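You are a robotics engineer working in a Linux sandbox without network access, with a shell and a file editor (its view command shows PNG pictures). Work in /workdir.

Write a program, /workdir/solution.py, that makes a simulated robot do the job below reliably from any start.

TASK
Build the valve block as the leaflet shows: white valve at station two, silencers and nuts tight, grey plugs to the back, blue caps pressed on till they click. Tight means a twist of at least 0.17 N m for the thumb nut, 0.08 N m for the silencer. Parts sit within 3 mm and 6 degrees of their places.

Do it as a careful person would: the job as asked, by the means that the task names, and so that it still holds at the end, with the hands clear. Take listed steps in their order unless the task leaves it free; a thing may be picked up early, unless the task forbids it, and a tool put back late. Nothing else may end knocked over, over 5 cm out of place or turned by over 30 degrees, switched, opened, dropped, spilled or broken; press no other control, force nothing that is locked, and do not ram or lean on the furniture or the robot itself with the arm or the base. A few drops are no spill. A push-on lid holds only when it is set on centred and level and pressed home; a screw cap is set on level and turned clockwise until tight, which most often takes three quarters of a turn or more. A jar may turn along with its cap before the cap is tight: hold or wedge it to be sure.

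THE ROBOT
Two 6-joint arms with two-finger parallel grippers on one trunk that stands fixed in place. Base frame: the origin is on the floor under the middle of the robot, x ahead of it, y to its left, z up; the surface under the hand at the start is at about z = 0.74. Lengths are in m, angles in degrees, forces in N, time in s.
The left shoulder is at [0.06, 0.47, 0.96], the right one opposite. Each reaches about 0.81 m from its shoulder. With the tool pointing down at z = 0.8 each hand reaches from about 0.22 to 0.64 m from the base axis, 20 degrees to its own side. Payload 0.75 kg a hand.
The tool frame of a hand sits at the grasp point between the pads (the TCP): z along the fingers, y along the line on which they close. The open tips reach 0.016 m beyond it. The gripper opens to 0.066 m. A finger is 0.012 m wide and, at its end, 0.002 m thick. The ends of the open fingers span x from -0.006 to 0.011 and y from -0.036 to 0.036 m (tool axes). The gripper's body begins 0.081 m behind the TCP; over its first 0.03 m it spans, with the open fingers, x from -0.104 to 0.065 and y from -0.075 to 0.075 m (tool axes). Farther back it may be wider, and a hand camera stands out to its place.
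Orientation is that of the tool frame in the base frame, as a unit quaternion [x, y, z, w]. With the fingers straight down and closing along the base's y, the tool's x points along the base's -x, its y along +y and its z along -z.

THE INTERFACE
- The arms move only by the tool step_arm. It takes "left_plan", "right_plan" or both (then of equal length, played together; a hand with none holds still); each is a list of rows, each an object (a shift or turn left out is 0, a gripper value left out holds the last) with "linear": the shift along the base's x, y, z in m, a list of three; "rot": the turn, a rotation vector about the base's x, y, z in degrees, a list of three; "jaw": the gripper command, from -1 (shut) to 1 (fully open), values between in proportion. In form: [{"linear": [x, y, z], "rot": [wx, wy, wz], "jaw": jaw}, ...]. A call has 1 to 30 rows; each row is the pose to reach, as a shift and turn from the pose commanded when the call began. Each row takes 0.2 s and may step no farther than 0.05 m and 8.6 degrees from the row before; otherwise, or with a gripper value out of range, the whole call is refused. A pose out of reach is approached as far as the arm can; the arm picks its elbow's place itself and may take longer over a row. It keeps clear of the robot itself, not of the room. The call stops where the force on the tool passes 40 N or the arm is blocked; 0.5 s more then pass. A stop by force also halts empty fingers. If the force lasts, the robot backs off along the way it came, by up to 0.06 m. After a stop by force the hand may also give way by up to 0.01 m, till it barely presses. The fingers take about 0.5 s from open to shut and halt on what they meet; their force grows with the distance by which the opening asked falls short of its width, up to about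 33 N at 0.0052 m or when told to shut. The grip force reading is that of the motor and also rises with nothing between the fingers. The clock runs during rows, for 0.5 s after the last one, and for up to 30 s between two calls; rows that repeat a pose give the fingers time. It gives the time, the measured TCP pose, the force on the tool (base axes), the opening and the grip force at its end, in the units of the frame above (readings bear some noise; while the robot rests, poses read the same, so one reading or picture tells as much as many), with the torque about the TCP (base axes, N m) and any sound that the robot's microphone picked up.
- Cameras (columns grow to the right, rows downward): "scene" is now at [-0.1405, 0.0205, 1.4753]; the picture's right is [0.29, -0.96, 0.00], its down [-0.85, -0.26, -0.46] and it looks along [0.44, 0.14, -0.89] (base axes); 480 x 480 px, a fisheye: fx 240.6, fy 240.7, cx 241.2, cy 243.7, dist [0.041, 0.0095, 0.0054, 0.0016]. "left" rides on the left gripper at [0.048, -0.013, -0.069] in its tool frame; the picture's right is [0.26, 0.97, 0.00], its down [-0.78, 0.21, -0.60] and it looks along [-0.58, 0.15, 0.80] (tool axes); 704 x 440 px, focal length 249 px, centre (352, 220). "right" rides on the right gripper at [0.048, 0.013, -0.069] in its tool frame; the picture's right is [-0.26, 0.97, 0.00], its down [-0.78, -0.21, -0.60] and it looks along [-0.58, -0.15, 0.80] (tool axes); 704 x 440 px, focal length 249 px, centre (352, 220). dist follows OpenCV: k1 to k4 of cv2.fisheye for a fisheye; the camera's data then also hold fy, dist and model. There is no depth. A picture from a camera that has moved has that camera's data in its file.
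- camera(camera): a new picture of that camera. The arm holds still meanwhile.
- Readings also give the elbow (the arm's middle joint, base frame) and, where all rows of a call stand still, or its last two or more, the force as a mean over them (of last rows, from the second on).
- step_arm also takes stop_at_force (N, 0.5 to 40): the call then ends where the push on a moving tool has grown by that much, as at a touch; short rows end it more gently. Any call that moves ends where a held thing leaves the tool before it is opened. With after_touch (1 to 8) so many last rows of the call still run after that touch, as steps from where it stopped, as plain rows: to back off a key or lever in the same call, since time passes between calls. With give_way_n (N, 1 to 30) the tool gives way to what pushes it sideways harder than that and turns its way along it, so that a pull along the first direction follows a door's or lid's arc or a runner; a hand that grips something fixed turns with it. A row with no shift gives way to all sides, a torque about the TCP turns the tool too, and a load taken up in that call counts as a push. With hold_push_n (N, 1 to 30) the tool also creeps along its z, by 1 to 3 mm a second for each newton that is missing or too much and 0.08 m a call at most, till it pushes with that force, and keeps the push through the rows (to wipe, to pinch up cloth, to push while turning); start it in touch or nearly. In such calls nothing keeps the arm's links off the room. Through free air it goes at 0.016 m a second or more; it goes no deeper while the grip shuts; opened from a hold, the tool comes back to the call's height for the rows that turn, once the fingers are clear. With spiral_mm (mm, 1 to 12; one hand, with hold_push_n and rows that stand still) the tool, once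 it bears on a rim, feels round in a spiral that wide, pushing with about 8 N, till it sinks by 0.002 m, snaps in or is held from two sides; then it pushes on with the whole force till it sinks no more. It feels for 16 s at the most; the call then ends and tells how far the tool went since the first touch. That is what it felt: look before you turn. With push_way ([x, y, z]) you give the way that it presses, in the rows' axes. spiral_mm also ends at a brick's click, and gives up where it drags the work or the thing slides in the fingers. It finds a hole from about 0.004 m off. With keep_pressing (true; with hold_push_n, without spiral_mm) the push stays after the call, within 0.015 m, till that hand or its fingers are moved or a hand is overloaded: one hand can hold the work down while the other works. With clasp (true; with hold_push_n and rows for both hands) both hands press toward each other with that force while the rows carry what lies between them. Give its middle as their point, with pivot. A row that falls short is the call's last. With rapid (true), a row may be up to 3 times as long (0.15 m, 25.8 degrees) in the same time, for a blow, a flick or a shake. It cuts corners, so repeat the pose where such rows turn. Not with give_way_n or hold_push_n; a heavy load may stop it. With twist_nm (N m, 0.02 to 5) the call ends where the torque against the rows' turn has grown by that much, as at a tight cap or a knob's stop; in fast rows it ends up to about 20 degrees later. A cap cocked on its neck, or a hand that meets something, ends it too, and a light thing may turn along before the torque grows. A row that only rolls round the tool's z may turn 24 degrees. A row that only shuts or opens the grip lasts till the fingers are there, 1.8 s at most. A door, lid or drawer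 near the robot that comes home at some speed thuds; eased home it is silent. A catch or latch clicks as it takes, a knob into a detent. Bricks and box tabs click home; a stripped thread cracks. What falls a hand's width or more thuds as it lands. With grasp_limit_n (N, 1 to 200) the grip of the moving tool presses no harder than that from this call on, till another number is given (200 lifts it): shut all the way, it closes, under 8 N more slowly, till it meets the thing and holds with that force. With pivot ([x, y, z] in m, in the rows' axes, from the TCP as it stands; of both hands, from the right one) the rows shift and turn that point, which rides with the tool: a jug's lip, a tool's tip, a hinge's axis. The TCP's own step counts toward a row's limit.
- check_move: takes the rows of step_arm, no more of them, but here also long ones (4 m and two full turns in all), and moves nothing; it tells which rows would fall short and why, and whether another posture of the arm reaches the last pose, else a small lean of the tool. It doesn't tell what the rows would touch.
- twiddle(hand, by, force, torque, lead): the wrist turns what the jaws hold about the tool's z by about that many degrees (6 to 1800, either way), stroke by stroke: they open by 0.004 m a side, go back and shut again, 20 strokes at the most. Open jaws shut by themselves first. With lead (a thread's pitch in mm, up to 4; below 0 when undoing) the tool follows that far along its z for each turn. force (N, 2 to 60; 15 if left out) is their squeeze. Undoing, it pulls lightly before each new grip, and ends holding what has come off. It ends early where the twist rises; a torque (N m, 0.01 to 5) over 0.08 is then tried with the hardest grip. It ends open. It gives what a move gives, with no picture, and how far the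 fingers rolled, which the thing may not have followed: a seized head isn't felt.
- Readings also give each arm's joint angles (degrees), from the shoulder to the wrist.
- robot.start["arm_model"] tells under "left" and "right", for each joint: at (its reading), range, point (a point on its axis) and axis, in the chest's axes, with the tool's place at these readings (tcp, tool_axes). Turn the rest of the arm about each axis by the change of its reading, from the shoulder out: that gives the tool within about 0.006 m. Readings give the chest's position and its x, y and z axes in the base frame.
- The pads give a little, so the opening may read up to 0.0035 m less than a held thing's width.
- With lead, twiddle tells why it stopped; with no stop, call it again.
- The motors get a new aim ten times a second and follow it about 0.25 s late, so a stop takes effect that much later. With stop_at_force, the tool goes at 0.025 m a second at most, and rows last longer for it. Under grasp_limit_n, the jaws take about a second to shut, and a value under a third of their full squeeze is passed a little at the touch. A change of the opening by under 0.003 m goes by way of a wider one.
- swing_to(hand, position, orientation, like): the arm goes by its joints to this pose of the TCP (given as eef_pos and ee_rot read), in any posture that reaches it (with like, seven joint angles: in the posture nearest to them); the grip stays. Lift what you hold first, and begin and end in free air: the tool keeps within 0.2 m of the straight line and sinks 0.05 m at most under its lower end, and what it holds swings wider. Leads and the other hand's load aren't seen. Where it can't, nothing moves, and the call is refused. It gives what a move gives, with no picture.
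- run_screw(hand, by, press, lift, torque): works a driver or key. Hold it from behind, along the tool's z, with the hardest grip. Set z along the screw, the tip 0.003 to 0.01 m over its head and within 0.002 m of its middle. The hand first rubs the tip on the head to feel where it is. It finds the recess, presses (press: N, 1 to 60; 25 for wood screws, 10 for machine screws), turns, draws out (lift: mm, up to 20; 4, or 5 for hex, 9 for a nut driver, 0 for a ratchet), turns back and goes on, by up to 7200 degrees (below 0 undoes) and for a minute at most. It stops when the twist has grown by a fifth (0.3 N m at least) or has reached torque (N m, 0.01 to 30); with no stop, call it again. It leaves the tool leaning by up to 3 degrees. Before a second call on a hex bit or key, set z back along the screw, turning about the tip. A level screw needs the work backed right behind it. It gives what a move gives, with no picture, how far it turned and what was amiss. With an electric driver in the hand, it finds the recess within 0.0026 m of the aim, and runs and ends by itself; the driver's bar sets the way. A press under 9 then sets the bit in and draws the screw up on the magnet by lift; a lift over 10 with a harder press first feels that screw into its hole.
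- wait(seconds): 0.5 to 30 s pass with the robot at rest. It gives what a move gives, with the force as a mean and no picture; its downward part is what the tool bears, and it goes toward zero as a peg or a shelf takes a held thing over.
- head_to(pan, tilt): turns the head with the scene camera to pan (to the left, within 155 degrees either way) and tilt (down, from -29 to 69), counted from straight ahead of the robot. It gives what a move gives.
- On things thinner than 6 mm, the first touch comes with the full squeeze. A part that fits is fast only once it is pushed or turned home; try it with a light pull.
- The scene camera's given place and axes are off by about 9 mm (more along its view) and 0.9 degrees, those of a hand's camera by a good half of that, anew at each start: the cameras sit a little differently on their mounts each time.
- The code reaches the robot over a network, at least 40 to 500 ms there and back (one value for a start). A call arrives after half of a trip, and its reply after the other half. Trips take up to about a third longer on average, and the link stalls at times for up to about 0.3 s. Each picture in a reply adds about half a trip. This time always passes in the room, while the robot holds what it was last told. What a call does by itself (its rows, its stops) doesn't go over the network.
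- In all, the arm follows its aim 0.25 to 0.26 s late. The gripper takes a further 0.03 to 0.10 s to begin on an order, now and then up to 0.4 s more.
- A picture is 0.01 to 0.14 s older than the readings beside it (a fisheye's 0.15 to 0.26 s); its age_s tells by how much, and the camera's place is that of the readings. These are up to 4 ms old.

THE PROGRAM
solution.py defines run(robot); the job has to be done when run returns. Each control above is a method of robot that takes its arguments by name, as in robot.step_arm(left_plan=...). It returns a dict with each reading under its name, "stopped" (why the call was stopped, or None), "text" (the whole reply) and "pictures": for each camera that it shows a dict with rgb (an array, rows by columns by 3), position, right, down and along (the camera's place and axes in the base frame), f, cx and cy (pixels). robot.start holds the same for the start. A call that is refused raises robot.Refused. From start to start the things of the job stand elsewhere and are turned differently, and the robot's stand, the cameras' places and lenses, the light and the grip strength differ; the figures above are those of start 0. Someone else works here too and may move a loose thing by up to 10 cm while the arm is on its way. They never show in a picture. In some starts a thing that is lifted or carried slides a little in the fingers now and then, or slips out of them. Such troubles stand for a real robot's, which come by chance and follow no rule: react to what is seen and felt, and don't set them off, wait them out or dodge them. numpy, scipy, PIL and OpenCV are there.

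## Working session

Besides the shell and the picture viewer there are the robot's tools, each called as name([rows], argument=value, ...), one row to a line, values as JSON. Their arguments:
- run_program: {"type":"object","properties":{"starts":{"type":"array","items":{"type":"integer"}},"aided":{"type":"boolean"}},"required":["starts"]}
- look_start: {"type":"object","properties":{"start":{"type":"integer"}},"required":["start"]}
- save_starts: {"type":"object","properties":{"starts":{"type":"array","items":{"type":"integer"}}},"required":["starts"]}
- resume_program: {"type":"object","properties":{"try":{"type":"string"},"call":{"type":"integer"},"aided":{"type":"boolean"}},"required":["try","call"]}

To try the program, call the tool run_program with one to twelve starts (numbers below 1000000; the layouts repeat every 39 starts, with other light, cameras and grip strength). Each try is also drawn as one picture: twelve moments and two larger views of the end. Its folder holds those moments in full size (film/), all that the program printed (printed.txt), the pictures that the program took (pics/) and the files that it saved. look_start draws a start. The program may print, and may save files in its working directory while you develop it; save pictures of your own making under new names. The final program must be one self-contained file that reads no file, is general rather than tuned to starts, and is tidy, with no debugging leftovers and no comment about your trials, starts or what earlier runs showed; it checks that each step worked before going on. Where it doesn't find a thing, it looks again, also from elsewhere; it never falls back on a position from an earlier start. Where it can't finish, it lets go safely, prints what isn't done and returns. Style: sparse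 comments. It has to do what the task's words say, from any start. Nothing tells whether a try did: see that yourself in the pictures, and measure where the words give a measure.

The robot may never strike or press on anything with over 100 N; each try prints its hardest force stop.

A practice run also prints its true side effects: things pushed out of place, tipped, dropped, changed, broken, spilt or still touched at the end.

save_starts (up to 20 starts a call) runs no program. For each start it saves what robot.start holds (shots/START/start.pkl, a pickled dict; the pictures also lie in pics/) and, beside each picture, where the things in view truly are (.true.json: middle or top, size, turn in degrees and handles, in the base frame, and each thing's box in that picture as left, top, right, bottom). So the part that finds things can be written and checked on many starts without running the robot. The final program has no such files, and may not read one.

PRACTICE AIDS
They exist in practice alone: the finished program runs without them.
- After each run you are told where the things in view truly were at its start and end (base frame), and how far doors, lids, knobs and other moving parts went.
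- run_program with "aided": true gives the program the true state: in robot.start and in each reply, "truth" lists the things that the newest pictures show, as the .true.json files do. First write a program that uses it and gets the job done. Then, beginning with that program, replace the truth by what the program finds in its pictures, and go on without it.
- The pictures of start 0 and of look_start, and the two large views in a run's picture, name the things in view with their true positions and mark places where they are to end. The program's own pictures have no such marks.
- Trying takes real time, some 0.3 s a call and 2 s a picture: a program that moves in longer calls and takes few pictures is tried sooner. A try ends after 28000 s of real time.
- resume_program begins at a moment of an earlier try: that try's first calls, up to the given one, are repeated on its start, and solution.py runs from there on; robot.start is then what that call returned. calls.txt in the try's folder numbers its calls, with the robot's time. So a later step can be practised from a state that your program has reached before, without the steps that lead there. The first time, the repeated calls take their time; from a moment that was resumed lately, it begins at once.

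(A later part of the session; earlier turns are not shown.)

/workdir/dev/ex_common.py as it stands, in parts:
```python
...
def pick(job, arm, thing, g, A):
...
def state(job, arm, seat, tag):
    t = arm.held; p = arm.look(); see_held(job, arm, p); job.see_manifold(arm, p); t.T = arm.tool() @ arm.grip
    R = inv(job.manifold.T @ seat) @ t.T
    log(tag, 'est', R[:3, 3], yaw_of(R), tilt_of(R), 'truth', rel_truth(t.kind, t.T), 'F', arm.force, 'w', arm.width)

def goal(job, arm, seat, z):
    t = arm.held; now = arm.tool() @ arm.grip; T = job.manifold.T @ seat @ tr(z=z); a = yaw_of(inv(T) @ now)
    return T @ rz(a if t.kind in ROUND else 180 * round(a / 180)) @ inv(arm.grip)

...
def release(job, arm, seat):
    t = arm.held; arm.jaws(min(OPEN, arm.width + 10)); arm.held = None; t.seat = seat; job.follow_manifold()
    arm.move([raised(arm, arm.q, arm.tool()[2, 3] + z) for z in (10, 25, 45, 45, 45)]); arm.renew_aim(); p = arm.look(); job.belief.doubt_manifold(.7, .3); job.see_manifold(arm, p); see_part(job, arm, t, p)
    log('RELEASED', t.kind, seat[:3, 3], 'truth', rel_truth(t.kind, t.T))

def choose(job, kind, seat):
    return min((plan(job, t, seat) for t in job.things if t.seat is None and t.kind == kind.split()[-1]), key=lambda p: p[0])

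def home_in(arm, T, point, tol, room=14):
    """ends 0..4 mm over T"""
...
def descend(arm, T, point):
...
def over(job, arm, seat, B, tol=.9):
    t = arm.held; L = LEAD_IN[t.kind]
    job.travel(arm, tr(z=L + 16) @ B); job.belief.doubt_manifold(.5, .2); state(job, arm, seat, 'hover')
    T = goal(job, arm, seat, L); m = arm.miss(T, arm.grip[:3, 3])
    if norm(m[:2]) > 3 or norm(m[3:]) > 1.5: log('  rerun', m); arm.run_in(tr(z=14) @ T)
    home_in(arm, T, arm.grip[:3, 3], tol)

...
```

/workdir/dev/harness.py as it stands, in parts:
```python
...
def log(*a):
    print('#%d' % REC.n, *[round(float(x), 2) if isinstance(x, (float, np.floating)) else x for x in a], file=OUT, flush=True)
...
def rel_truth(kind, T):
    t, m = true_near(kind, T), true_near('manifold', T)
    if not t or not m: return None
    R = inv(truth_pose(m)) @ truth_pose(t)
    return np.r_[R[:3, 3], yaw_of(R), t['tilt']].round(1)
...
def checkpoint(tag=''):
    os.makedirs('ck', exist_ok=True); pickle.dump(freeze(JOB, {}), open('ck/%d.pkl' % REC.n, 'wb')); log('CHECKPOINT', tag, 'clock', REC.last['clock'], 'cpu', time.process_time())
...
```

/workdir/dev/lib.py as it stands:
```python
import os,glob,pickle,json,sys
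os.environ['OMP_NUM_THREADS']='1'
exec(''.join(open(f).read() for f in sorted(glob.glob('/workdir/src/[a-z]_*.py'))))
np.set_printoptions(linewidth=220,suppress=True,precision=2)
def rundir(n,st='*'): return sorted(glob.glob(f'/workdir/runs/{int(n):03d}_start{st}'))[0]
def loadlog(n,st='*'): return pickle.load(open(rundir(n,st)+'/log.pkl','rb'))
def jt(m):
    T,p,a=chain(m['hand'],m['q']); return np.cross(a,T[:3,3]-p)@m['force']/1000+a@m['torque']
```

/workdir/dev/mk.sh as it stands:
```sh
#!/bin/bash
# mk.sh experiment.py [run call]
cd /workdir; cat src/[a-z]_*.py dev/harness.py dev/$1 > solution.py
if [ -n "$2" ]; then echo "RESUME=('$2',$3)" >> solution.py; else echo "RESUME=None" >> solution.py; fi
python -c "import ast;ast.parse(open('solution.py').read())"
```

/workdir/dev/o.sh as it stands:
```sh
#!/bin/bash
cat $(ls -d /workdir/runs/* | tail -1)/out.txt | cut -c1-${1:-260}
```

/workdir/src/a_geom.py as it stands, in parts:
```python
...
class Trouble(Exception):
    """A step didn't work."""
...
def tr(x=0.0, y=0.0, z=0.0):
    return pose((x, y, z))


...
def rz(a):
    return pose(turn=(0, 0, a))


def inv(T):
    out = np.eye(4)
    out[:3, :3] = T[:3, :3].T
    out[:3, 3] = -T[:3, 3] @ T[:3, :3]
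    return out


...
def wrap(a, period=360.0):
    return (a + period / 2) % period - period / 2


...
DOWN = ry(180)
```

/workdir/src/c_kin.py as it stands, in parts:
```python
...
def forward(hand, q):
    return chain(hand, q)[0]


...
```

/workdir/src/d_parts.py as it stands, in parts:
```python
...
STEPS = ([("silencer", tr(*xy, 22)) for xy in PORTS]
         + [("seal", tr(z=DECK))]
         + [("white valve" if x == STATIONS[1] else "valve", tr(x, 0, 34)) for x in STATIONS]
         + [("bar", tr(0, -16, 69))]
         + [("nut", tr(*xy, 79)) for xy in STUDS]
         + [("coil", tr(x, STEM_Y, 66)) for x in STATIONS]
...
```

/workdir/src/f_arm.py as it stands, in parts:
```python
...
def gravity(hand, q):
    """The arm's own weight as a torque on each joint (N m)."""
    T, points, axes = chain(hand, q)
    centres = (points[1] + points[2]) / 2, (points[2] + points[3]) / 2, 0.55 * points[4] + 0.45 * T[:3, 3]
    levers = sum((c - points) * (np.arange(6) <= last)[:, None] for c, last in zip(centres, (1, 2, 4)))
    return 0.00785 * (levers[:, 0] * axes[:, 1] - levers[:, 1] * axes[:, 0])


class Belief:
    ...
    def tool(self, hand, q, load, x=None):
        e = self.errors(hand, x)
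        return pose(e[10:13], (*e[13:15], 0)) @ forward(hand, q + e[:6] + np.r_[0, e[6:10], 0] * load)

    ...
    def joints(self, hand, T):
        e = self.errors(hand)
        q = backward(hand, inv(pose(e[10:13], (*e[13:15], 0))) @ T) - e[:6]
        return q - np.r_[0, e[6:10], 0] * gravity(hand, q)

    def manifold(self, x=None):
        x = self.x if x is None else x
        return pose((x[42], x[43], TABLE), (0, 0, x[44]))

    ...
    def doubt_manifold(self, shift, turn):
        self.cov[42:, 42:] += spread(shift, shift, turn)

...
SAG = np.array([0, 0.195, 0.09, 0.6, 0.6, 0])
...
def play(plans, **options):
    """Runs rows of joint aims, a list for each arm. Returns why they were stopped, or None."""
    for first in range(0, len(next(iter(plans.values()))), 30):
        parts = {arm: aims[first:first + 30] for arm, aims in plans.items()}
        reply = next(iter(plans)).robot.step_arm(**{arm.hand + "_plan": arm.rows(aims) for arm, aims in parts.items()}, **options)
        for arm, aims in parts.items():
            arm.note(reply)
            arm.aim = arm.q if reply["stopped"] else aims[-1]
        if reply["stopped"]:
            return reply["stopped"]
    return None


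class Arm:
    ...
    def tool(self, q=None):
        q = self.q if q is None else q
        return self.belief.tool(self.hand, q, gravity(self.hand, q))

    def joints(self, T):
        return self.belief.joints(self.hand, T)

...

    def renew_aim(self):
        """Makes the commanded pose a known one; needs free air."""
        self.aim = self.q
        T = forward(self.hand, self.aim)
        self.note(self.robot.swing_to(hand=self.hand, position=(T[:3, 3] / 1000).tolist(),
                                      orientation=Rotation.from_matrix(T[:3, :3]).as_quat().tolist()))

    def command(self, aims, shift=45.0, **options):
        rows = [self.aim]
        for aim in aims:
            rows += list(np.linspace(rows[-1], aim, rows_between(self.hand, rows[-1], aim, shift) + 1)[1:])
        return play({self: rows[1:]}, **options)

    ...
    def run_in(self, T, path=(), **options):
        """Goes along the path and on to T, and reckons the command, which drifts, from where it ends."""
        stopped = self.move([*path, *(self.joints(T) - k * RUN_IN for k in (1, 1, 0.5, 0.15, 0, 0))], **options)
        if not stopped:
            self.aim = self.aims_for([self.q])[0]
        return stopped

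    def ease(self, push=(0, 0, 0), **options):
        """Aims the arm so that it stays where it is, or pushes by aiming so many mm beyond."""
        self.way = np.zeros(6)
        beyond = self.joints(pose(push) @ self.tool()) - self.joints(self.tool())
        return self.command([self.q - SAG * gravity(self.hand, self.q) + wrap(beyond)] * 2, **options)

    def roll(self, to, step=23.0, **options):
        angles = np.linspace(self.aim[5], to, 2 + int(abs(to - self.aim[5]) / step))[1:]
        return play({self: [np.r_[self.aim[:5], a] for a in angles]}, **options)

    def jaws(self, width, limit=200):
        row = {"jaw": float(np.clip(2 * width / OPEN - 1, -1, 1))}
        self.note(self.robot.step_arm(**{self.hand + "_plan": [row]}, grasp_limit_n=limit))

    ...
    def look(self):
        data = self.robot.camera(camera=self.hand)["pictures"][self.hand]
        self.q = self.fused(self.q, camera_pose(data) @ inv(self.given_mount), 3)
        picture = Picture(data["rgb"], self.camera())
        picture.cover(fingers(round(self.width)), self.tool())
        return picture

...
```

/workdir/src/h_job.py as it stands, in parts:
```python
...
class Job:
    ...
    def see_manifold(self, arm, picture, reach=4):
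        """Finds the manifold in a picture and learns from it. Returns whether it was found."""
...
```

```bash
cd /workdir/dev && python - <<'EOF'
from lib import *
L=loadlog(19)
for e in L['log']:
    if e['n'] in (66,): print([t for t in e['r']['truth'] if 'silencer' in t['name']], e['r'].keys())
    if e['n'] in (47,53,58,62,63,67,68): print(e['n'], e['r']['right_grasp_force'], e['r']['right_ft_torque'], e['r']['clock'], e['r'].keys() if e['n']==68 else '')
EOF
python show.py 19 3 1.4 51 66 69 crop=200,50,520,300; cat ../runs/019_start8/printed.txt; tail -5 ../runs/019_start8/calls.txt | cut -c1-200
```

```text
47 23.0 [-0.15, 0.06, 0.09] 106.1 
53 10.5 [-0.02, -0.01, 0.0] 119.3 
58 11.2 [-0.19, 0.06, 0.05] 131.2 
62 11.4 [-0.15, 0.21, -0.05] 137.9 
63 11.5 [-0.15, 0.2, -0.02] 143.6 
[{'name': 'silencer', 'centre': [0.415, -0.177, 0.782], 'size': [0.02, 0.017, 0.038], 'yaw': 60.0, 'tilt': 0, 'foot_top_z': [0.763, 0.801]}, {'name': 'silencer holder', 'centre': [0.37, -0.288, 0.747], 'size': [0.09, 0.04, 0.014], 'yaw': -120.0, 'tilt': 0, 'foot_top_z': [0.74, 0.754]}] dict_keys(['stopped', 'text', 'taken', 'truth'])
67 10.0 [-0.17, 0.27, -0.09] 150.5 
68 18.3 [-0.19, 0.15, 0.03] 153.2 dict_keys(['stopped', 'text', 'clock', 'left_eef_pos', 'left_ee_rot', 'left_contact_force', 'left_ft_torque', 'left_gripper_width', 'left_grasp_force', 'left_joint angles', 'left_elbow', 'right_eef_pos', 'right_ee_rot', 'right_contact_force', 'right_ft_torque', 'right_gripper_width', 'right_grasp_force', 'right_joint angles', 'right_elbow', "right joints allow a turn about the tool's z of", 'chest position', 'chest axes', 'head pan, tilt', 'stopped in row 7 (right hand)', 'truth'])
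65 148.5 s step_arm
66 148.7 s camera
67 150.5 s step_arm
68 153.2 s step_arm
69 153.5 s camera
```

View /tmp/a.png

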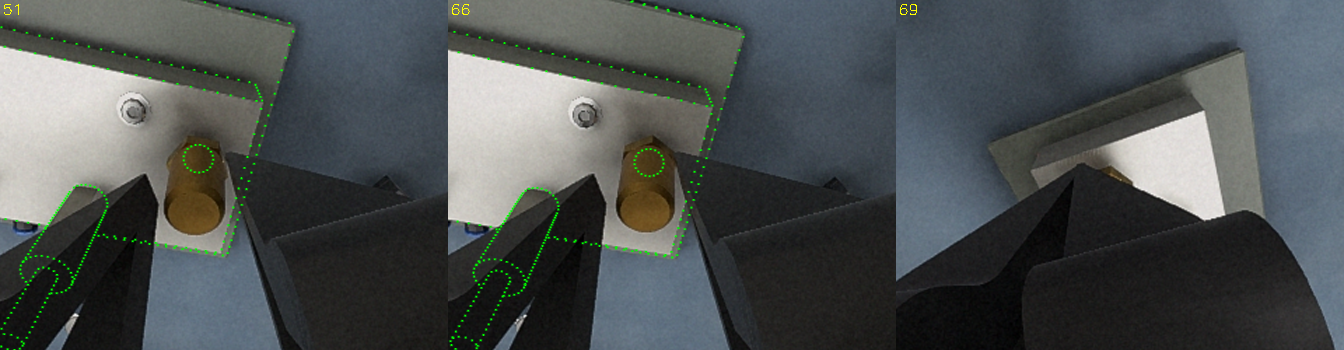

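```bash
cd /workdir && cat >> dev/ex_common.py <<'EOF'

def hold_at(arm, T):
    q = arm.joints(T); q[5] = arm.q[5]; arm.way[:] = 0
    arm.command([q - SAG * gravity(arm.hand, q)] * 2)

def screw(job, arm, seat, n, tq, f, tip):
    t = arm.held; w = arm.width
    def where(): return (inv(job.manifold.T @ seat) @ arm.tool())[:3, 3]
    def axis(): return job.manifold.T @ seat @ tr(z=tip + 16) @ DOWN
    arm.ease((0, 0, -3))
    for k in range(n):
        st = arm.roll(165, twist_nm=tq); log('stroke', k, where(), arm.q, 'F', arm.force, 'T', arm.torque, arm.width, REC.last['clock'])
        if st: arm.look(); log(rel_truth(t.kind, t.T)); checkpoint('stopped'); return
        if k == 0: arm.ease()
        arm.jaws(w + 6); arm.roll(-165); p = arm.look(); job.belief.doubt_manifold(.5, .2); job.see_manifold(arm, p); log('  back', where(), 'truth', rel_truth(t.kind, t.T), job.belief.x[42:])
        if k == 0:
            T = axis(); T = T @ rz(-163 - arm.joints(T)[5])
            arm.run_in(tr(z=8) @ T); home_in(arm, tr(z=-2) @ T, (0, 0, 11), .8, 10); arm.ease(); log('  centred', where())
        arm.jaws(0, f)
        if arm.width < 5: raise Trouble('lost')
EOF
cat > dev/ex1.py <<'EOF'
exec(open('/workdir/dev/ex_common.py').read())
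def main(job):
    kind, seat = STEPS[1]; arm = job.arms[1]; t = arm.held
    screw(job, arm, seat, 6, 0.05, 200, 25)
    arm.jaws(21); arm.ease(); arm.roll(-165); arm.look(); log(rel_truth(t.kind, t.T)); arm.jaws(0)
    for k in range(12):
        arm.roll(arm.aim[5] + 3, 1); arm.look(); log(arm.q, arm.aim[5], arm.torque, arm.width, rel_truth(t.kind, t.T))
    for tq in (.05, .1, .15, .2, .3, .5):
        st = arm.roll(arm.aim[5] + 25, 2, twist_nm=tq); arm.look(); log(tq, arm.q, arm.torque, arm.width, rel_truth(t.kind, t.T)); arm.jaws(21); arm.ease(); arm.jaws(0)
EOF
dev/mk.sh ex1.py 019_start8 45
```

```text
(no output)
```

resume_program(try="019_start8", call=45, aided=true)

```text
start 8: the program ran to its end; ended at 221 s after 82 calls; force stops 0; side effects: none; picture: runs/020_start8/film.png
truly, at the start (base frame, m): valve manifold middle [0.412, -0.042, 0.785], turned -92.0 degrees; seal plate middle [0.53, -0.37, 0.757], turned -86.0 degrees; clamp bar middle [0.46, -0.375, 0.76], turned -86.0 degrees; solenoid valve middle [0.498, 0.251, 0.772], turned 105.0 degrees; valve coil middle [0.485, 0.175, 0.754], turned -140.0 degrees; solenoid valve middle [0.526, 0.091, 0.772], turned 73.0 degrees; valve coil middle [0.414, 0.352, 0.754], turned 113.0 degrees; solenoid valve middle [0.351, 0.255, 0.772], turned 174.0 degrees; valve coil middle [0.277, 0.354, 0.754], turned 50.0 degrees; solenoid valve middle [0.594, 0.364, 0.772], turned 6.0 degrees; valve coil middle [0.662, 0.242, 0.754], turned -177.0 degrees; coil cap middle [0.293, 0.127, 0.746], turned -172.0 degrees; coil cap middle [0.247, -0.035, 0.746], turned 103.0 degrees; coil cap middle [0.27, -0.072, 0.746], turned 100.0 degrees; coil cap middle [0.306, -0.041, 0.746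], turned 92.0 degrees; thumb nut middle [0.299, -0.13, 0.747], turned -33.0 degrees
truly, at the end (base frame, m): valve manifold middle [0.41, -0.043, 0.785], turned -93.0 degrees; seal plate middle [0.53, -0.37, 0.757], turned -86.0 degrees; clamp bar middle [0.46, -0.375, 0.76], turned -86.0 degrees; solenoid valve middle [0.498, 0.251, 0.772], turned 105.0 degrees; valve coil middle [0.485, 0.175, 0.754], turned -140.0 degrees; solenoid valve middle [0.526, 0.091, 0.772], turned 73.0 degrees; valve coil middle [0.414, 0.352, 0.754], turned 113.0 degrees; solenoid valve middle [0.351, 0.255, 0.772], turned 174.0 degrees; valve coil middle [0.277, 0.354, 0.754], turned 50.0 degrees; solenoid valve middle [0.594, 0.364, 0.772], turned 6.0 degrees; valve coil middle [0.662, 0.242, 0.754], turned -177.0 degrees; silencer middle [0.382, -0.266, 0.766], turned 60.0 degrees; silencer middle [0.412, -0.178, 0.782], turned 52.0 degrees; silencer holder middle [0.37, -0.288, 0.747], turned -120.0 degrees; ribbed rest middle [0.505, -0.372, 0.747], turned -86.0 degrees; leaflet middle [0.708, -0.032, 0.873], turned -79.0 degrees
```

```bash
cd /workdir && dev/o.sh 180
```

```text
#47 stroke 0 [ 0.22 -0.37 45.53] [ 41.02  34.26  89.94  -5.69  57.34 164.1 ] F [-6.  -4.2  0.1] T [-0.15  0.01  0.1 ] 15.2 106.2
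#51   back [-0.62  0.87 47.14] truth [134.8   8.7  26.  179.    0. ] [412.23 -42.15 -91.94]
#54   home [-1.5 -1.9 -9.9] [-0.5  0.2 -5.7] [-0.5  0.6 -2.5]
#55   centred [ 0.65  0.63 40.65]
#57 stroke 1 [-0.11 -0.75 40.48] [ 41.02  34.5   90.63  -5.49  55.92 164.1 ] F [ 3.9  6.6 -0.7] T [-0.14  0.13  0.  ] 14.8 125.4
#60   back [ 1.11  1.19 41.88] truth [ 133.8    7.7   25.  -126.     0. ] [411.86 -42.05 -92.1 ]
#62 stroke 2 [-0.48  0.2  40.76] [ 41.05  34.5   90.56  -5.51  55.94 164.6 ] F [3.6 5.  0.5] T [-0.08  0.25  0.  ] 15.2 138.7
#65   back [ 1.47  0.84 41.68] truth [133.8   7.7  24.  -94.    0. ] [411.81 -42.21 -92.22]
#67    >> step_arm stopped in row 8 (right hand): the torque grew by the amount asked; the commanded pose is now the measured one ['stopped in row 8 (right hand): the torque grew b
#67 stroke 3 [ 1.02 -0.12 42.18] [ 40.96  34.45  90.34  -5.52  56.85 -31.7 ] F [3.8 1.  1.9] T [-0.12  0.22 -0.23] 14.8 147.9
#68 None
#68 CHECKPOINT stopped clock 147.9 cpu 1.8
#72 [133.8   7.7  23.  145.    0. ]
#75 [  40.44   34.41   88.01   -4.26   59.83 -164.61] -162.0 [-0.1   0.04  0.01] 14.1 [133.8   7.7  23.  145.    0. ]
#76    >> step_arm stopped in row 4 (right hand): the held thing left the tool; the commanded pose is now the measured one ['stopped in row 4 (right hand): the held thing left the 
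#77 [  40.28   34.38   87.63   -4.34   59.58 -162.89] -162.9 [ 0.02 -0.04 -0.06] 0.0 [134.7   9.1  23.  145.    0. ]
#79 [  40.24   34.41   87.58   -4.57   59.63 -159.71] -159.9 [0.05 0.15 0.  ] 0.0 [134.7   9.1  23.  145.    0. ]
#81 [  40.34   34.39   87.64   -4.66   59.53 -156.4 ] -156.9 [-0.03  0.09 -0.02] 0.0 [134.7   9.1  23.  145.    0. ]
#83 [  40.35   34.37   87.66   -4.47   59.46 -154.12] -153.9 [-0.16  0.09  0.06] 0.0 [134.7   9.1  23.  145.    0. ]
#85 [  40.33   34.37   87.64   -4.73   59.62 -150.85] -150.9 [ 0.15 -0.15  0.06] 0.0 [134.7   9.1  23.  145.    0. ]
#87 [  40.35   34.4    87.61   -4.92   59.61 -147.57] -147.9 [ 0.12 -0.01 -0.01] 0.0 [134.7   9.1  23.  145.    0. ]
#89 [  40.34   34.38   87.64   -4.72   59.63 -144.68] -144.9 [ 0.2  -0.18  0.03] 0.0 [134.7   9.1  23.  145.    0. ]
#91 [  40.39   34.39   87.56   -4.83   59.75 -141.57] -141.9 [ 0.13 -0.16  0.02] 0.0 [134.7   9.1  23.  145.    0. ]
#93 [  40.52   34.4    87.48   -4.95   59.68 -138.49] -138.9 [-0.18  0.12  0.05] 0.0 [134.7   9.1  23.  145.    0. ]
#95 [  40.51   34.4    87.44   -4.94   59.87 -135.42] -135.9 [ 0.14 -0.18  0.07] 0.0 [134.7   9.1  23.  145.    0. ]
#97 [  40.52   34.41   87.42   -5.04   59.74 -132.42] -132.9 [0.   0.   0.02] 0.0 [134.7   9.1  23.  145.    0. ]
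#99 0.05 [  40.62   34.48   87.     -5.53   60.64 -107.25] [ 0.1  -0.16  0.03] 0.0 [134.7   9.1  23.  145.    0. ]
#104 0.1 [ 41.17  34.43  85.75  -6.99  62.38 -80.94] [ 0.09 -0.16  0.02] 0.0 [134.7   9.1  23.  145.    0. ]
#109 0.15 [ 41.66  34.36  83.98  -8.18  64.88 -55.21] [ 0.14 -0.13  0.03] 0.0 None
#114 0.2 [ 42.12  34.49  81.38  -9.2   68.17 -29.49] [0.06 0.03 0.01] 0.0 None
#119 0.3 [42.38 34.54 78.41 -9.42 71.86 -4.68] [-0.03 -0.02  0.05] 0.0 [134.7   9.1  23.  145.    0. ]
#124 0.5 [42.49 34.69 74.92 -9.31 75.95 20.24] [ 0.12 -0.18  0.05] 0.0 [134.7   9.1  23.  145.    0. ]
```

```bash
cd /workdir && python - <<'EOF'
p='src/f_arm.py'; s=open(p).read()
s=s.replace('''arm.aim = arm.q if reply["stopped"] else aims[-1]''','''arm.aim = arm.resting_aim() if reply["stopped"] else aims[-1]''')
s=s.replace('''        return self.command([self.q - SAG * gravity(self.hand, self.q) + wrap(beyond)] * 2, **options)''','''        return self.command([self.resting_aim() + wrap(beyond)] * 2, **options)''')
s=s.replace('''    def renew_aim(self):''','''    def resting_aim(self):
        return self.q - SAG * gravity(self.hand, self.q)

    def renew_aim(self):''')
open(p,'w').write(s)
EOF
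cat > dev/ex1.py <<'EOF'
exec(open('/workdir/dev/ex_common.py').read())
def main(job):
    kind, seat = STEPS[1]; arm = job.arms[1]; t = arm.held; arm.aim = arm.resting_aim()
    def where(): return (inv(job.manifold.T @ seat) @ arm.tool())[:3, 3]
    for tq in (.05, .1, .15, .2, .3, .5):
        arm.jaws(21); arm.roll(-165); arm.jaws(0); log('shut', where(), arm.torque, arm.width)
        st = arm.roll(arm.aim[5] + 40, 2, twist_nm=tq); arm.look(); log(tq, where(), arm.q[5], arm.torque, arm.width, rel_truth(t.kind, t.T))
    arm.jaws(21); arm.roll(-165); arm.jaws(0)
    for k in range(8):
        arm.roll(arm.aim[5] + 6, 3); arm.look(); log(where(), arm.q[5], arm.aim[5], arm.torque, arm.width, rel_truth(t.kind, t.T))
EOF
dev/mk.sh ex1.py 020_start8 68
```

```text
(no output)
```

resume_program(try="020_start8", call=68, aided=true)

```text
start 8: the program ran to its end; ended at 223 s after 49 calls; force stops 0; side effects: vt silencer1 is still touched; picture: runs/021_start8/film.png
truly, at the start (base frame, m): valve manifold middle [0.412, -0.042, 0.785], turned -92.0 degrees; seal plate middle [0.53, -0.37, 0.757], turned -86.0 degrees; clamp bar middle [0.46, -0.375, 0.76], turned -86.0 degrees; solenoid valve middle [0.498, 0.251, 0.772], turned 105.0 degrees; valve coil middle [0.485, 0.175, 0.754], turned -140.0 degrees; solenoid valve middle [0.526, 0.091, 0.772], turned 73.0 degrees; valve coil middle [0.414, 0.352, 0.754], turned 113.0 degrees; solenoid valve middle [0.351, 0.255, 0.772], turned 174.0 degrees; valve coil middle [0.277, 0.354, 0.754], turned 50.0 degrees; solenoid valve middle [0.594, 0.364, 0.772], turned 6.0 degrees; valve coil middle [0.662, 0.242, 0.754], turned -177.0 degrees; coil cap middle [0.293, 0.127, 0.746],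 turned -172.0 degrees; coil cap middle [0.247, -0.035, 0.746], turned 103.0 degrees; coil cap middle [0.27, -0.072, 0.746], turned 100.0 degrees; coil cap middle [0.306, -0.041, 0.746], turned 92.0 degrees; thumb nut middle [0.299, -0.13, 0.747], turned -33.0 degrees
truly, at the end (base frame, m): valve manifold middle [0.412, -0.043, 0.785], turned -92.0 degrees; seal plate middle [0.53, -0.37, 0.757], turned -86.0 degrees; clamp bar middle [0.46, -0.375, 0.76], turned -86.0 degrees; solenoid valve middle [0.498, 0.251, 0.772], turned 105.0 degrees; valve coil middle [0.485, 0.175, 0.754], turned -140.0 degrees; solenoid valve middle [0.526, 0.091, 0.772], turned 73.0 degrees; valve coil middle [0.414, 0.352, 0.754], turned 113.0 degrees; solenoid valve middle [0.351, 0.255, 0.772], turned 174.0 degrees; valve coil middle [0.277, 0.354, 0.754], turned 50.0 degrees; solenoid valve middle [0.594, 0.364, 0.772], turned 6.0 degrees; valve coil middle [0.662, 0.242, 0.754], turned -177.0 degrees; coil cap middle [0.293, 0.127, 0.746], turned -172.0 degrees; coil cap middle [0.247, -0.035, 0.746], turned 103.0 degrees; coil cap middle [0.27, -0.072, 0.746], turned 100.0 degrees; thumb nut middle [0.299, -0.13, 0.747], turned -33.0 degrees; silencer middle [0.382, -0.266, 0.766], turned 60.0 degrees
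```

```bash
cd /workdir && dev/o.sh 180
```

```text
#71 shut [-0.03  0.26 41.45] [ 0.01  0.01 -0.09] 15.2
#72    >> step_arm stopped in row 3 (right hand): the torque grew by the amount asked; the commanded pose is now the measured one ['stopped in row 3 (right hand): the torque grew b
#73 0.05 [ 0.01  0.12 41.77] -161.39 [ 0.12 -0.17 -0.01] 15.2 [133.8   7.7  23.  145.    0. ]
#76 shut [-0.25  0.44 41.45] [ 0.   -0.08  0.  ] 15.2
#77    >> step_arm stopped in row 12 (right hand): the torque grew by the amount asked; the commanded pose is now the measured one ['stopped in row 12 (right hand): the torque grew
#78 0.1 [-0.19  0.51 41.57] -146.22 [ 0.04 -0.09 -0.07] 14.8 [133.8   7.7  23.  145.    0. ]
#81 shut [-0.16  0.32 41.64] [ 0.1  -0.25 -0.01] 15.2
#83 0.15 [ 0.37  1.43 41.71] -126.26 [-0.13  0.    0.15] 15.2 [223.9 -22.2   7.  152.    0. ]
#86 shut [-0.3   0.96 41.59] [ 0.12 -0.04  0.01] 15.2
#88 0.2 [ 0.28  0.97 41.76] -126.48 [ 0.03 -0.11  0.14] 15.2 [223.9 -22.2   7.  152.    0. ]
#91 shut [-0.25  0.31 41.82] [ 0.14 -0.17  0.12] 15.2
#93 0.3 [ 0.25  1.33 41.62] -125.89 [ 0.07 -0.11  0.02] 15.2 [223.9 -22.2   7.  152.    0. ]
#96 shut [-0.23  1.29 41.67] [ 0.08 -0.07 -0.01] 15.2
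#98 0.5 [ 0.56  1.28 41.44] -126.6 [-0.04 -0.13  0.18] 15.2 [223.9 -22.2   7.  152.    0. ]
#103 [-0.07  0.76 41.73] -160.57 -159.0 [-0.21  0.13  0.16] 15.2 [133.8   7.7  23.  142.    0. ]
#105 [-0.04  1.32 41.92] -153.63 -153.0 [ 0.09 -0.02  0.05] 15.2 [133.8   7.7  23.  142.    0. ]
#107 [ 0.07  0.9  42.  ] -148.29 -147.0 [-0.09  0.03  0.09] 14.8 [223.9 -22.2   7.  152.    0. ]
#109 [ 0.    0.92 41.72] -142.16 -141.0 [ 0.24 -0.17  0.16] 14.8 [133.8   7.7  23.  142.    0. ]
#111 [ 0.19  0.78 41.78] -136.48 -135.0 [ 0.04 -0.15  0.21] 14.8 [133.8   7.7  23.  142.    0. ]
#113 [ 0.11  0.99 41.88] -130.47 -129.0 [-0.07 -0.11  0.2 ] 15.2 [133.8   7.7  23.  142.    0. ]
#115 [ 0.49  1.09 41.49] -124.16 -123.0 [-0.17  0.09  0.13] 15.2 [223.9 -22.2   7.  152.    0. ]
#117 [ 0.66  1.12 41.7 ] -118.4 -117.0 [-0.07 -0.11  0.14] 14.8 [223.9 -22.2   7.  152.    0. ]
```

```bash
cd /workdir && cat > dev/ex1.py <<'EOF'
exec(open('/workdir/dev/ex_common.py').read())
def main(job):
    for kind, seat in STEPS[2:8]:
        c, arm, g, A, B, thing = choose(job, kind, seat)
        pick(job, arm, thing, g, A)
        for k in range(3):
            over(job, arm, seat, B); h = descend(arm, goal(job, arm, seat, 2 if kind == 'seal' else 0), arm.grip[:3, 3])
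            state(job, arm, seat, 'down')
            if h < 2.5: break
        arm.ease(); release(job, arm, seat); checkpoint(kind)
    kind, seat = STEPS[9]
    c, arm, g, A, B, thing = choose(job, kind, seat)
    pick(job, arm, thing, g, A)
    B = B @ rz(-160 - arm.joints(B)[5])
    over(job, arm, seat, B); checkpoint('over'); h = descend(arm, goal(job, arm, seat, 4), arm.grip[:3, 3])
    state(job, arm, seat, 'down'); checkpoint('down')
    screw(job, arm, seat, 12, 0.1, 200, 4)
EOF
dev/mk.sh ex1.py 014_start8 26
```

```text
(no output)
```

resume_program(try="014_start8", call=26, aided=true)

```text
start 8: the program ran to its end; ended at 235 s after 110 calls; force stops 0; side effects: none; picture: runs/022_start8/film.png
truly, at the start (base frame, m): valve manifold middle [0.412, -0.042, 0.785], turned -92.0 degrees; seal plate middle [0.53, -0.37, 0.757], turned -86.0 degrees; clamp bar middle [0.46, -0.375, 0.76], turned -86.0 degrees; solenoid valve middle [0.498, 0.251, 0.772], turned 105.0 degrees; valve coil middle [0.485, 0.175, 0.754], turned -140.0 degrees; solenoid valve middle [0.526, 0.091, 0.772], turned 73.0 degrees; valve coil middle [0.414, 0.352, 0.754], turned 113.0 degrees; solenoid valve middle [0.351, 0.255, 0.772], turned 174.0 degrees; valve coil middle [0.277, 0.354, 0.754], turned 50.0 degrees; solenoid valve middle [0.594, 0.364, 0.772], turned 6.0 degrees; valve coil middle [0.662, 0.242, 0.754], turned -177.0 degrees; coil cap middle [0.293, 0.127, 0.746], turned -172.0 degrees; coil cap middle [0.247, -0.035, 0.746], turned 103.0 degrees; coil cap middle [0.27, -0.072, 0.746], turned 100.0 degrees; coil cap middle [0.306, -0.041, 0.746], turned 92.0 degrees; thumb nut middle [0.299, -0.13, 0.747], turned -33.0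 degrees
truly, at the end (base frame, m): valve manifold middle [0.412, -0.042, 0.785], turned -92.0 degrees; seal plate middle [0.413, -0.042, 0.772], turned -92.0 degrees; clamp bar middle [0.46, -0.375, 0.76], turned -86.0 degrees; solenoid valve middle [0.527, 0.266, 0.751], turned 77.0 degrees; valve coil middle [0.493, 0.164, 0.756], turned -141.0 degrees; solenoid valve middle [0.526, 0.091, 0.772], turned 73.0 degrees; valve coil middle [0.414, 0.352, 0.754], turned 113.0 degrees; solenoid valve middle [0.415, 0.017, 0.806], turned -92.0 degrees; valve coil middle [0.277, 0.354, 0.754], turned 50.0 degrees; solenoid valve middle [0.413, -0.023, 0.806], turned -92.0 degrees; valve coil middle [0.662, 0.242, 0.754], turned -177.0 degrees; silencer middle [0.382, -0.266, 0.766], turned 60.0 degrees; leaflet middle [0.708, -0.032, 0.873], turned -79.0 degrees; ribbed rest middle [0.505, -0.372, 0.747], turned -86.0 degrees; silencer holder middle [0.37, -0.288, 0.747], turned -120.0 degrees
Traceback (most recent call last):
  File "solution.py", line 976, in run
    main(JOB)
    ~~~~^^^^^
  File "solution.py", line 987, in main
    over(job, arm, seat, B); h = descend(arm, goal(job, arm, seat, 2 if kind == 'seal' else 0), arm.grip[:3, 3])
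    ~~~~^^^^^^^^^^^^^^^^^^^
  File "<string>", line 120, in over
  File "solution.py", line 842, in travel
    raise Trouble("the arm was stopped on its way")
<run_path>.Trouble: the arm was stopped on its way
```

```bash
cd /workdir && dev/o.sh 200
```

```text
#26 PICK seal right lean 0 w 56 [ 14.02  41.42  84.87  -5.33  55.05 -81.56]
#30 part seal 0.92 316 [-1.81  0.46  0.53  0.02  0.01 -0.03]
#35 part seal 0.75 280 [ 0.71 -0.4   0.75 -0.01 -0.07  0.15]
#36 shut 55.1 [ 0.21 -1.07  0.27  0.57 -0.    0.31]
#38 lifted 55.1
#40 hover est [ 1.64 -0.78 25.21] 0.38 1.01 truth [ 2.  -0.9 54.  -0.   1. ] F [3.6 2.5 2.9] w 55.1
#45   home [  0.8   1.6 -15.2] [ 2.2  2.8 -7. ] [-1.2 -0.4 -4.1] [-1.2 -0.3 -2.9] [-1.  -0.3 -2.4] [-0.4 -0.6 -1.9]
#48   down [0.8 0.6 5.8 1.8] [ 0.4 -0.3  0.7  4.1] [ 0.6 -0.2  0.7  9.6]
#49 down est [0.14 0.1  2.54] 0.18 0.66 truth [ 0.  0. 32. -0.  1.] F [ -8.9 -11.7   9.6] w 55.1
#54 part seal 0.81 284 [-0.17  0.16 -0.11  0.    0.07 -0.07]
#54 RELEASED seal [ 0.  0. 30.] truth [ 0.  0. 30. -0.  0.]
#54 CHECKPOINT seal clock 109.2 cpu 2.06
#54 PICK valve left lean 0 w 22 [-37.55  25.11 117.11   1.96  38.41  60.9 ]
#59 part valve 0.63 231 [-0.11 -2.84  0.38 -0.02 -0.08  0.45]
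#64 part valve 0.45 215 [-0.2  -0.14  0.55  0.01 -0.05 -0.16]
#65 shut 21.5 [ 1.62 -1.32  0.61 -0.08 -0.29 -0.06]
#67 held valve 0.47 172 [ 1.8  -0.1   0.51  0.56  0.17  0.06]
#67 lifted 21.5
#69 held valve 0.46 177 [-0.08 -0.55  1.28  1.48  0.37  0.03]
#69 hover est [ 1.34  0.65 25.81] 0.55 2.5 truth [-58.1   2.   58.    1.    1. ] F [ 2.5 -3.7  2. ] w 21.5
#69   rerun [ -0.61   1.36 -19.81  -0.91   2.33  -0.53]
#73   home [ -2.3  -0.1 -13.7] [ 0.7 -1.1 -3.9] [ 0.8 -1.1 -3.6] [ 0.8 -0.1 -2.5]
#76   down [-0.4  0.4  2.9  2.5] [-0.5 -0.1  1.6  9.1] [-0.6 -0.1  1.2 13.7]
#77 held valve 0.49 179 [-0.47 -0.93 -0.23 -0.15  0.78  0.18]
#77 down est [-0.08 -1.53  0.78] -0.06 0.81 truth [-59.1   1.9  34.   -0.    0. ] F [ 3.1 -5.5 13.7] w 21.5
#82 part valve 0.6 216 [ 0.42 -1.12  0.77 -0.01  0.06 -0.5 ]
#82 RELEASED valve [-60.   0.  34.] truth [-59.1   1.9  34.   -0.    0. ]
#82 CHECKPOINT valve clock 154.1 cpu 3.93
#82 PICK valve left lean 16 w 54 [-13.54  42.94  82.58  10.02  40.24 -22.55]
#85 part valve 0.51 222 [ 1.07 -2.37  0.69 -0.04  0.02 -1.21]
#90 part valve 0.52 201 [-0.43  0.04 -0.44 -0.04 -0.   -0.58]
#91 shut 55.1 [ 0.25 -0.16 -1.07  0.17  0.01 -0.48]
#93 lifted 55.1
#95 held valve 0.51 178 [ 1.6  -0.29  0.49 -0.74 -2.23  1.14]
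#95 hover est [ 0.7  -0.84 19.79] -0.03 2.66 truth [-20.    1.3  52.   -0.    3. ] F [-0.2 -0.4  2.4] w 55.1
#95   rerun [  0.86   0.67 -13.79   2.37  -1.21   0.05]
#100   AGAIN [ -0.5   2.2 -14.9] [ 0.3  0.3 -7.3] [-0.3 -1.3 -3.5] [-0.  -1.6 -1.5] [ 0.2 -1.2 -0.2]
#107   home [  1.2  -3.8 -10.1] [-0.4  0.3 -4.2] [-0.7  0.7 -4. ] [-0.9  0.7 -3.7] [-0.7  0.9 -2.5] [-0.7  0.9 -2.5] [-0.8  0.8 -2.4]
#108   down [ 1.2 -1.5  8.2 13. ]
#109 held valve 0.51 178 [ 0.6   0.52 -1.02  0.61 -0.78  0.34]
#109 down est [2.43 1.65 6.99] 0.78 1.83 truth [-18.1   2.4  41.    1.    1. ] F [ 6.6 -6.8 13. ] w 55.1
#111 hover est [ 7.75  1.71 23.72] 0.73 3.83 truth [-14.1   2.5  57.   -0.    3. ] F [ 1.9 -3.4  2.3] w 55.1
#111   rerun [ -1.46   7.8  -17.72   3.83   0.1   -0.74]
#116   home [  1.   -1.6 -12.7] [ 0.1 -1.8 -3.5] [ 0.1 -1.4 -3.1] [-0.4 -1.1 -2.9] [ 0.2  0.6 -2.1]
#118   down [ 0.3 -0.3  5.9  2.3] [ 0.6 -0.2  1.   3.3]
#119 down est [0.6  0.45 0.92] 0.25 0.99 truth [-19.1   2.3  34.   -0.    1. ] F [ 1.8 -1.3  3.3] w 55.1
#124 part valve 0.64 213 [ 0.27  0.52  0.23 -0.03 -0.07 -0.17]
#124 RELEASED valve [-20.   0.  34.] truth [-19.    1.3  34.   -0.    0. ]
#124 CHECKPOINT white valve clock 214.8 cpu 6.67
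#124 PICK valve left lean -16 w 54 [-31.99  50.47  67.88  13.03  74.48  41.43]
#127 part valve 0.67 200 [-0.14 -2.1   0.13  0.03 -0.06 -0.07]
#132 part valve 0.58 200 [ 0.18  0.23 -0.54 -0.02  0.08  0.19]
#133 shut 55.1 [-0.3  -0.86  0.93  0.18 -0.37  0.06]
#135 lifted 55.1
#136    >> step_arm stopped in row 16 (left hand): the held thing left the tool; the commanded pose is now the measured one ['stopped in row 16 (left hand): the held thing left the tool; the commanded
#136 Traceback (most recent call last):
  File "solution.py", line 976, in run
    main(JOB)
    ~~~~^^^^^
  File "solution.py", line 987, in main
    over(job, arm, seat, B); h = descend(arm, goal(job, arm, seat, 2 if kind == 'seal' else 0), arm.grip[:3, 3])
    ~~~~^^^^^^^^^^^^^^^^^^^
  File "<string>", line 120, in over
  File "solution.py", line 842, in travel
    raise Trouble("the arm was stopped on its way")
<run_path>.Trouble: the arm was stopped on its way
```

```bash
cd /workdir/dev && python show.py 22 2 1.0 132 135 109 124 && python - <<'EOF'
from lib import *
L=loadlog(22)
m=[m for m in L['moves'] if m['n']==136][0]
for q in m['aims']: print(forward('left',q)[:3,3], q[5].round())
print('end',forward('left',m['q'])[:3,3])
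EOF
```

```text
[510.8  243.9  849.63] 44.0
[509.36 244.48 874.53] 44.0
[507.9  245.04 899.43] 45.0
[506.36 245.63 925.63] 46.0
[506.36 245.63 925.63] 46.0
[505.18 229.53 904.3 ] 36.0
[505.61 214.03 904.2 ] 28.0
[504.91 198.9  904.24] 19.0
[503.75 183.75 904.28] 10.0
[502.11 168.6  904.32] 1.0
[500.   153.45 904.36] -8.0
[497.4  138.33 904.39] -17.0
[494.33 123.26 904.42] -25.0
[490.77 108.25 904.45] -34.0
[486.73  93.32 904.48] -43.0
[482.21  78.49 904.51] -52.0
[477.2   63.78 904.53] -61.0
[471.72  49.21 904.55] -70.0
[465.76  34.8  904.57] -78.0
[459.32  20.56 904.58] -87.0
[452.41   6.51 904.59] -96.0
[445.03  -7.32 904.6 ] -105.0
[436.57 -20.17 904.56] -113.0
[426.68 -31.49 927.  ] -122.0
[417.43 -43.81 910.62] -131.0
[407.13 -54.95 901.2 ] -139.0
[407.13 -54.95 901.2 ] -139.0
[410.73 -59.55 886.97] -139.0
[409.92 -58.02 856.6 ] -138.0
[409.92 -58.02 856.6 ] -138.0
[409.92 -58.02 856.6 ] -138.0
[413.76 -56.34 842.79] -137.0
[414.84 -55.98 833.12] -137.0
[415.28 -55.79 828.98] -136.0
[415.28 -55.79 828.98] -136.0
end [491.4  111.99 887.78]
```

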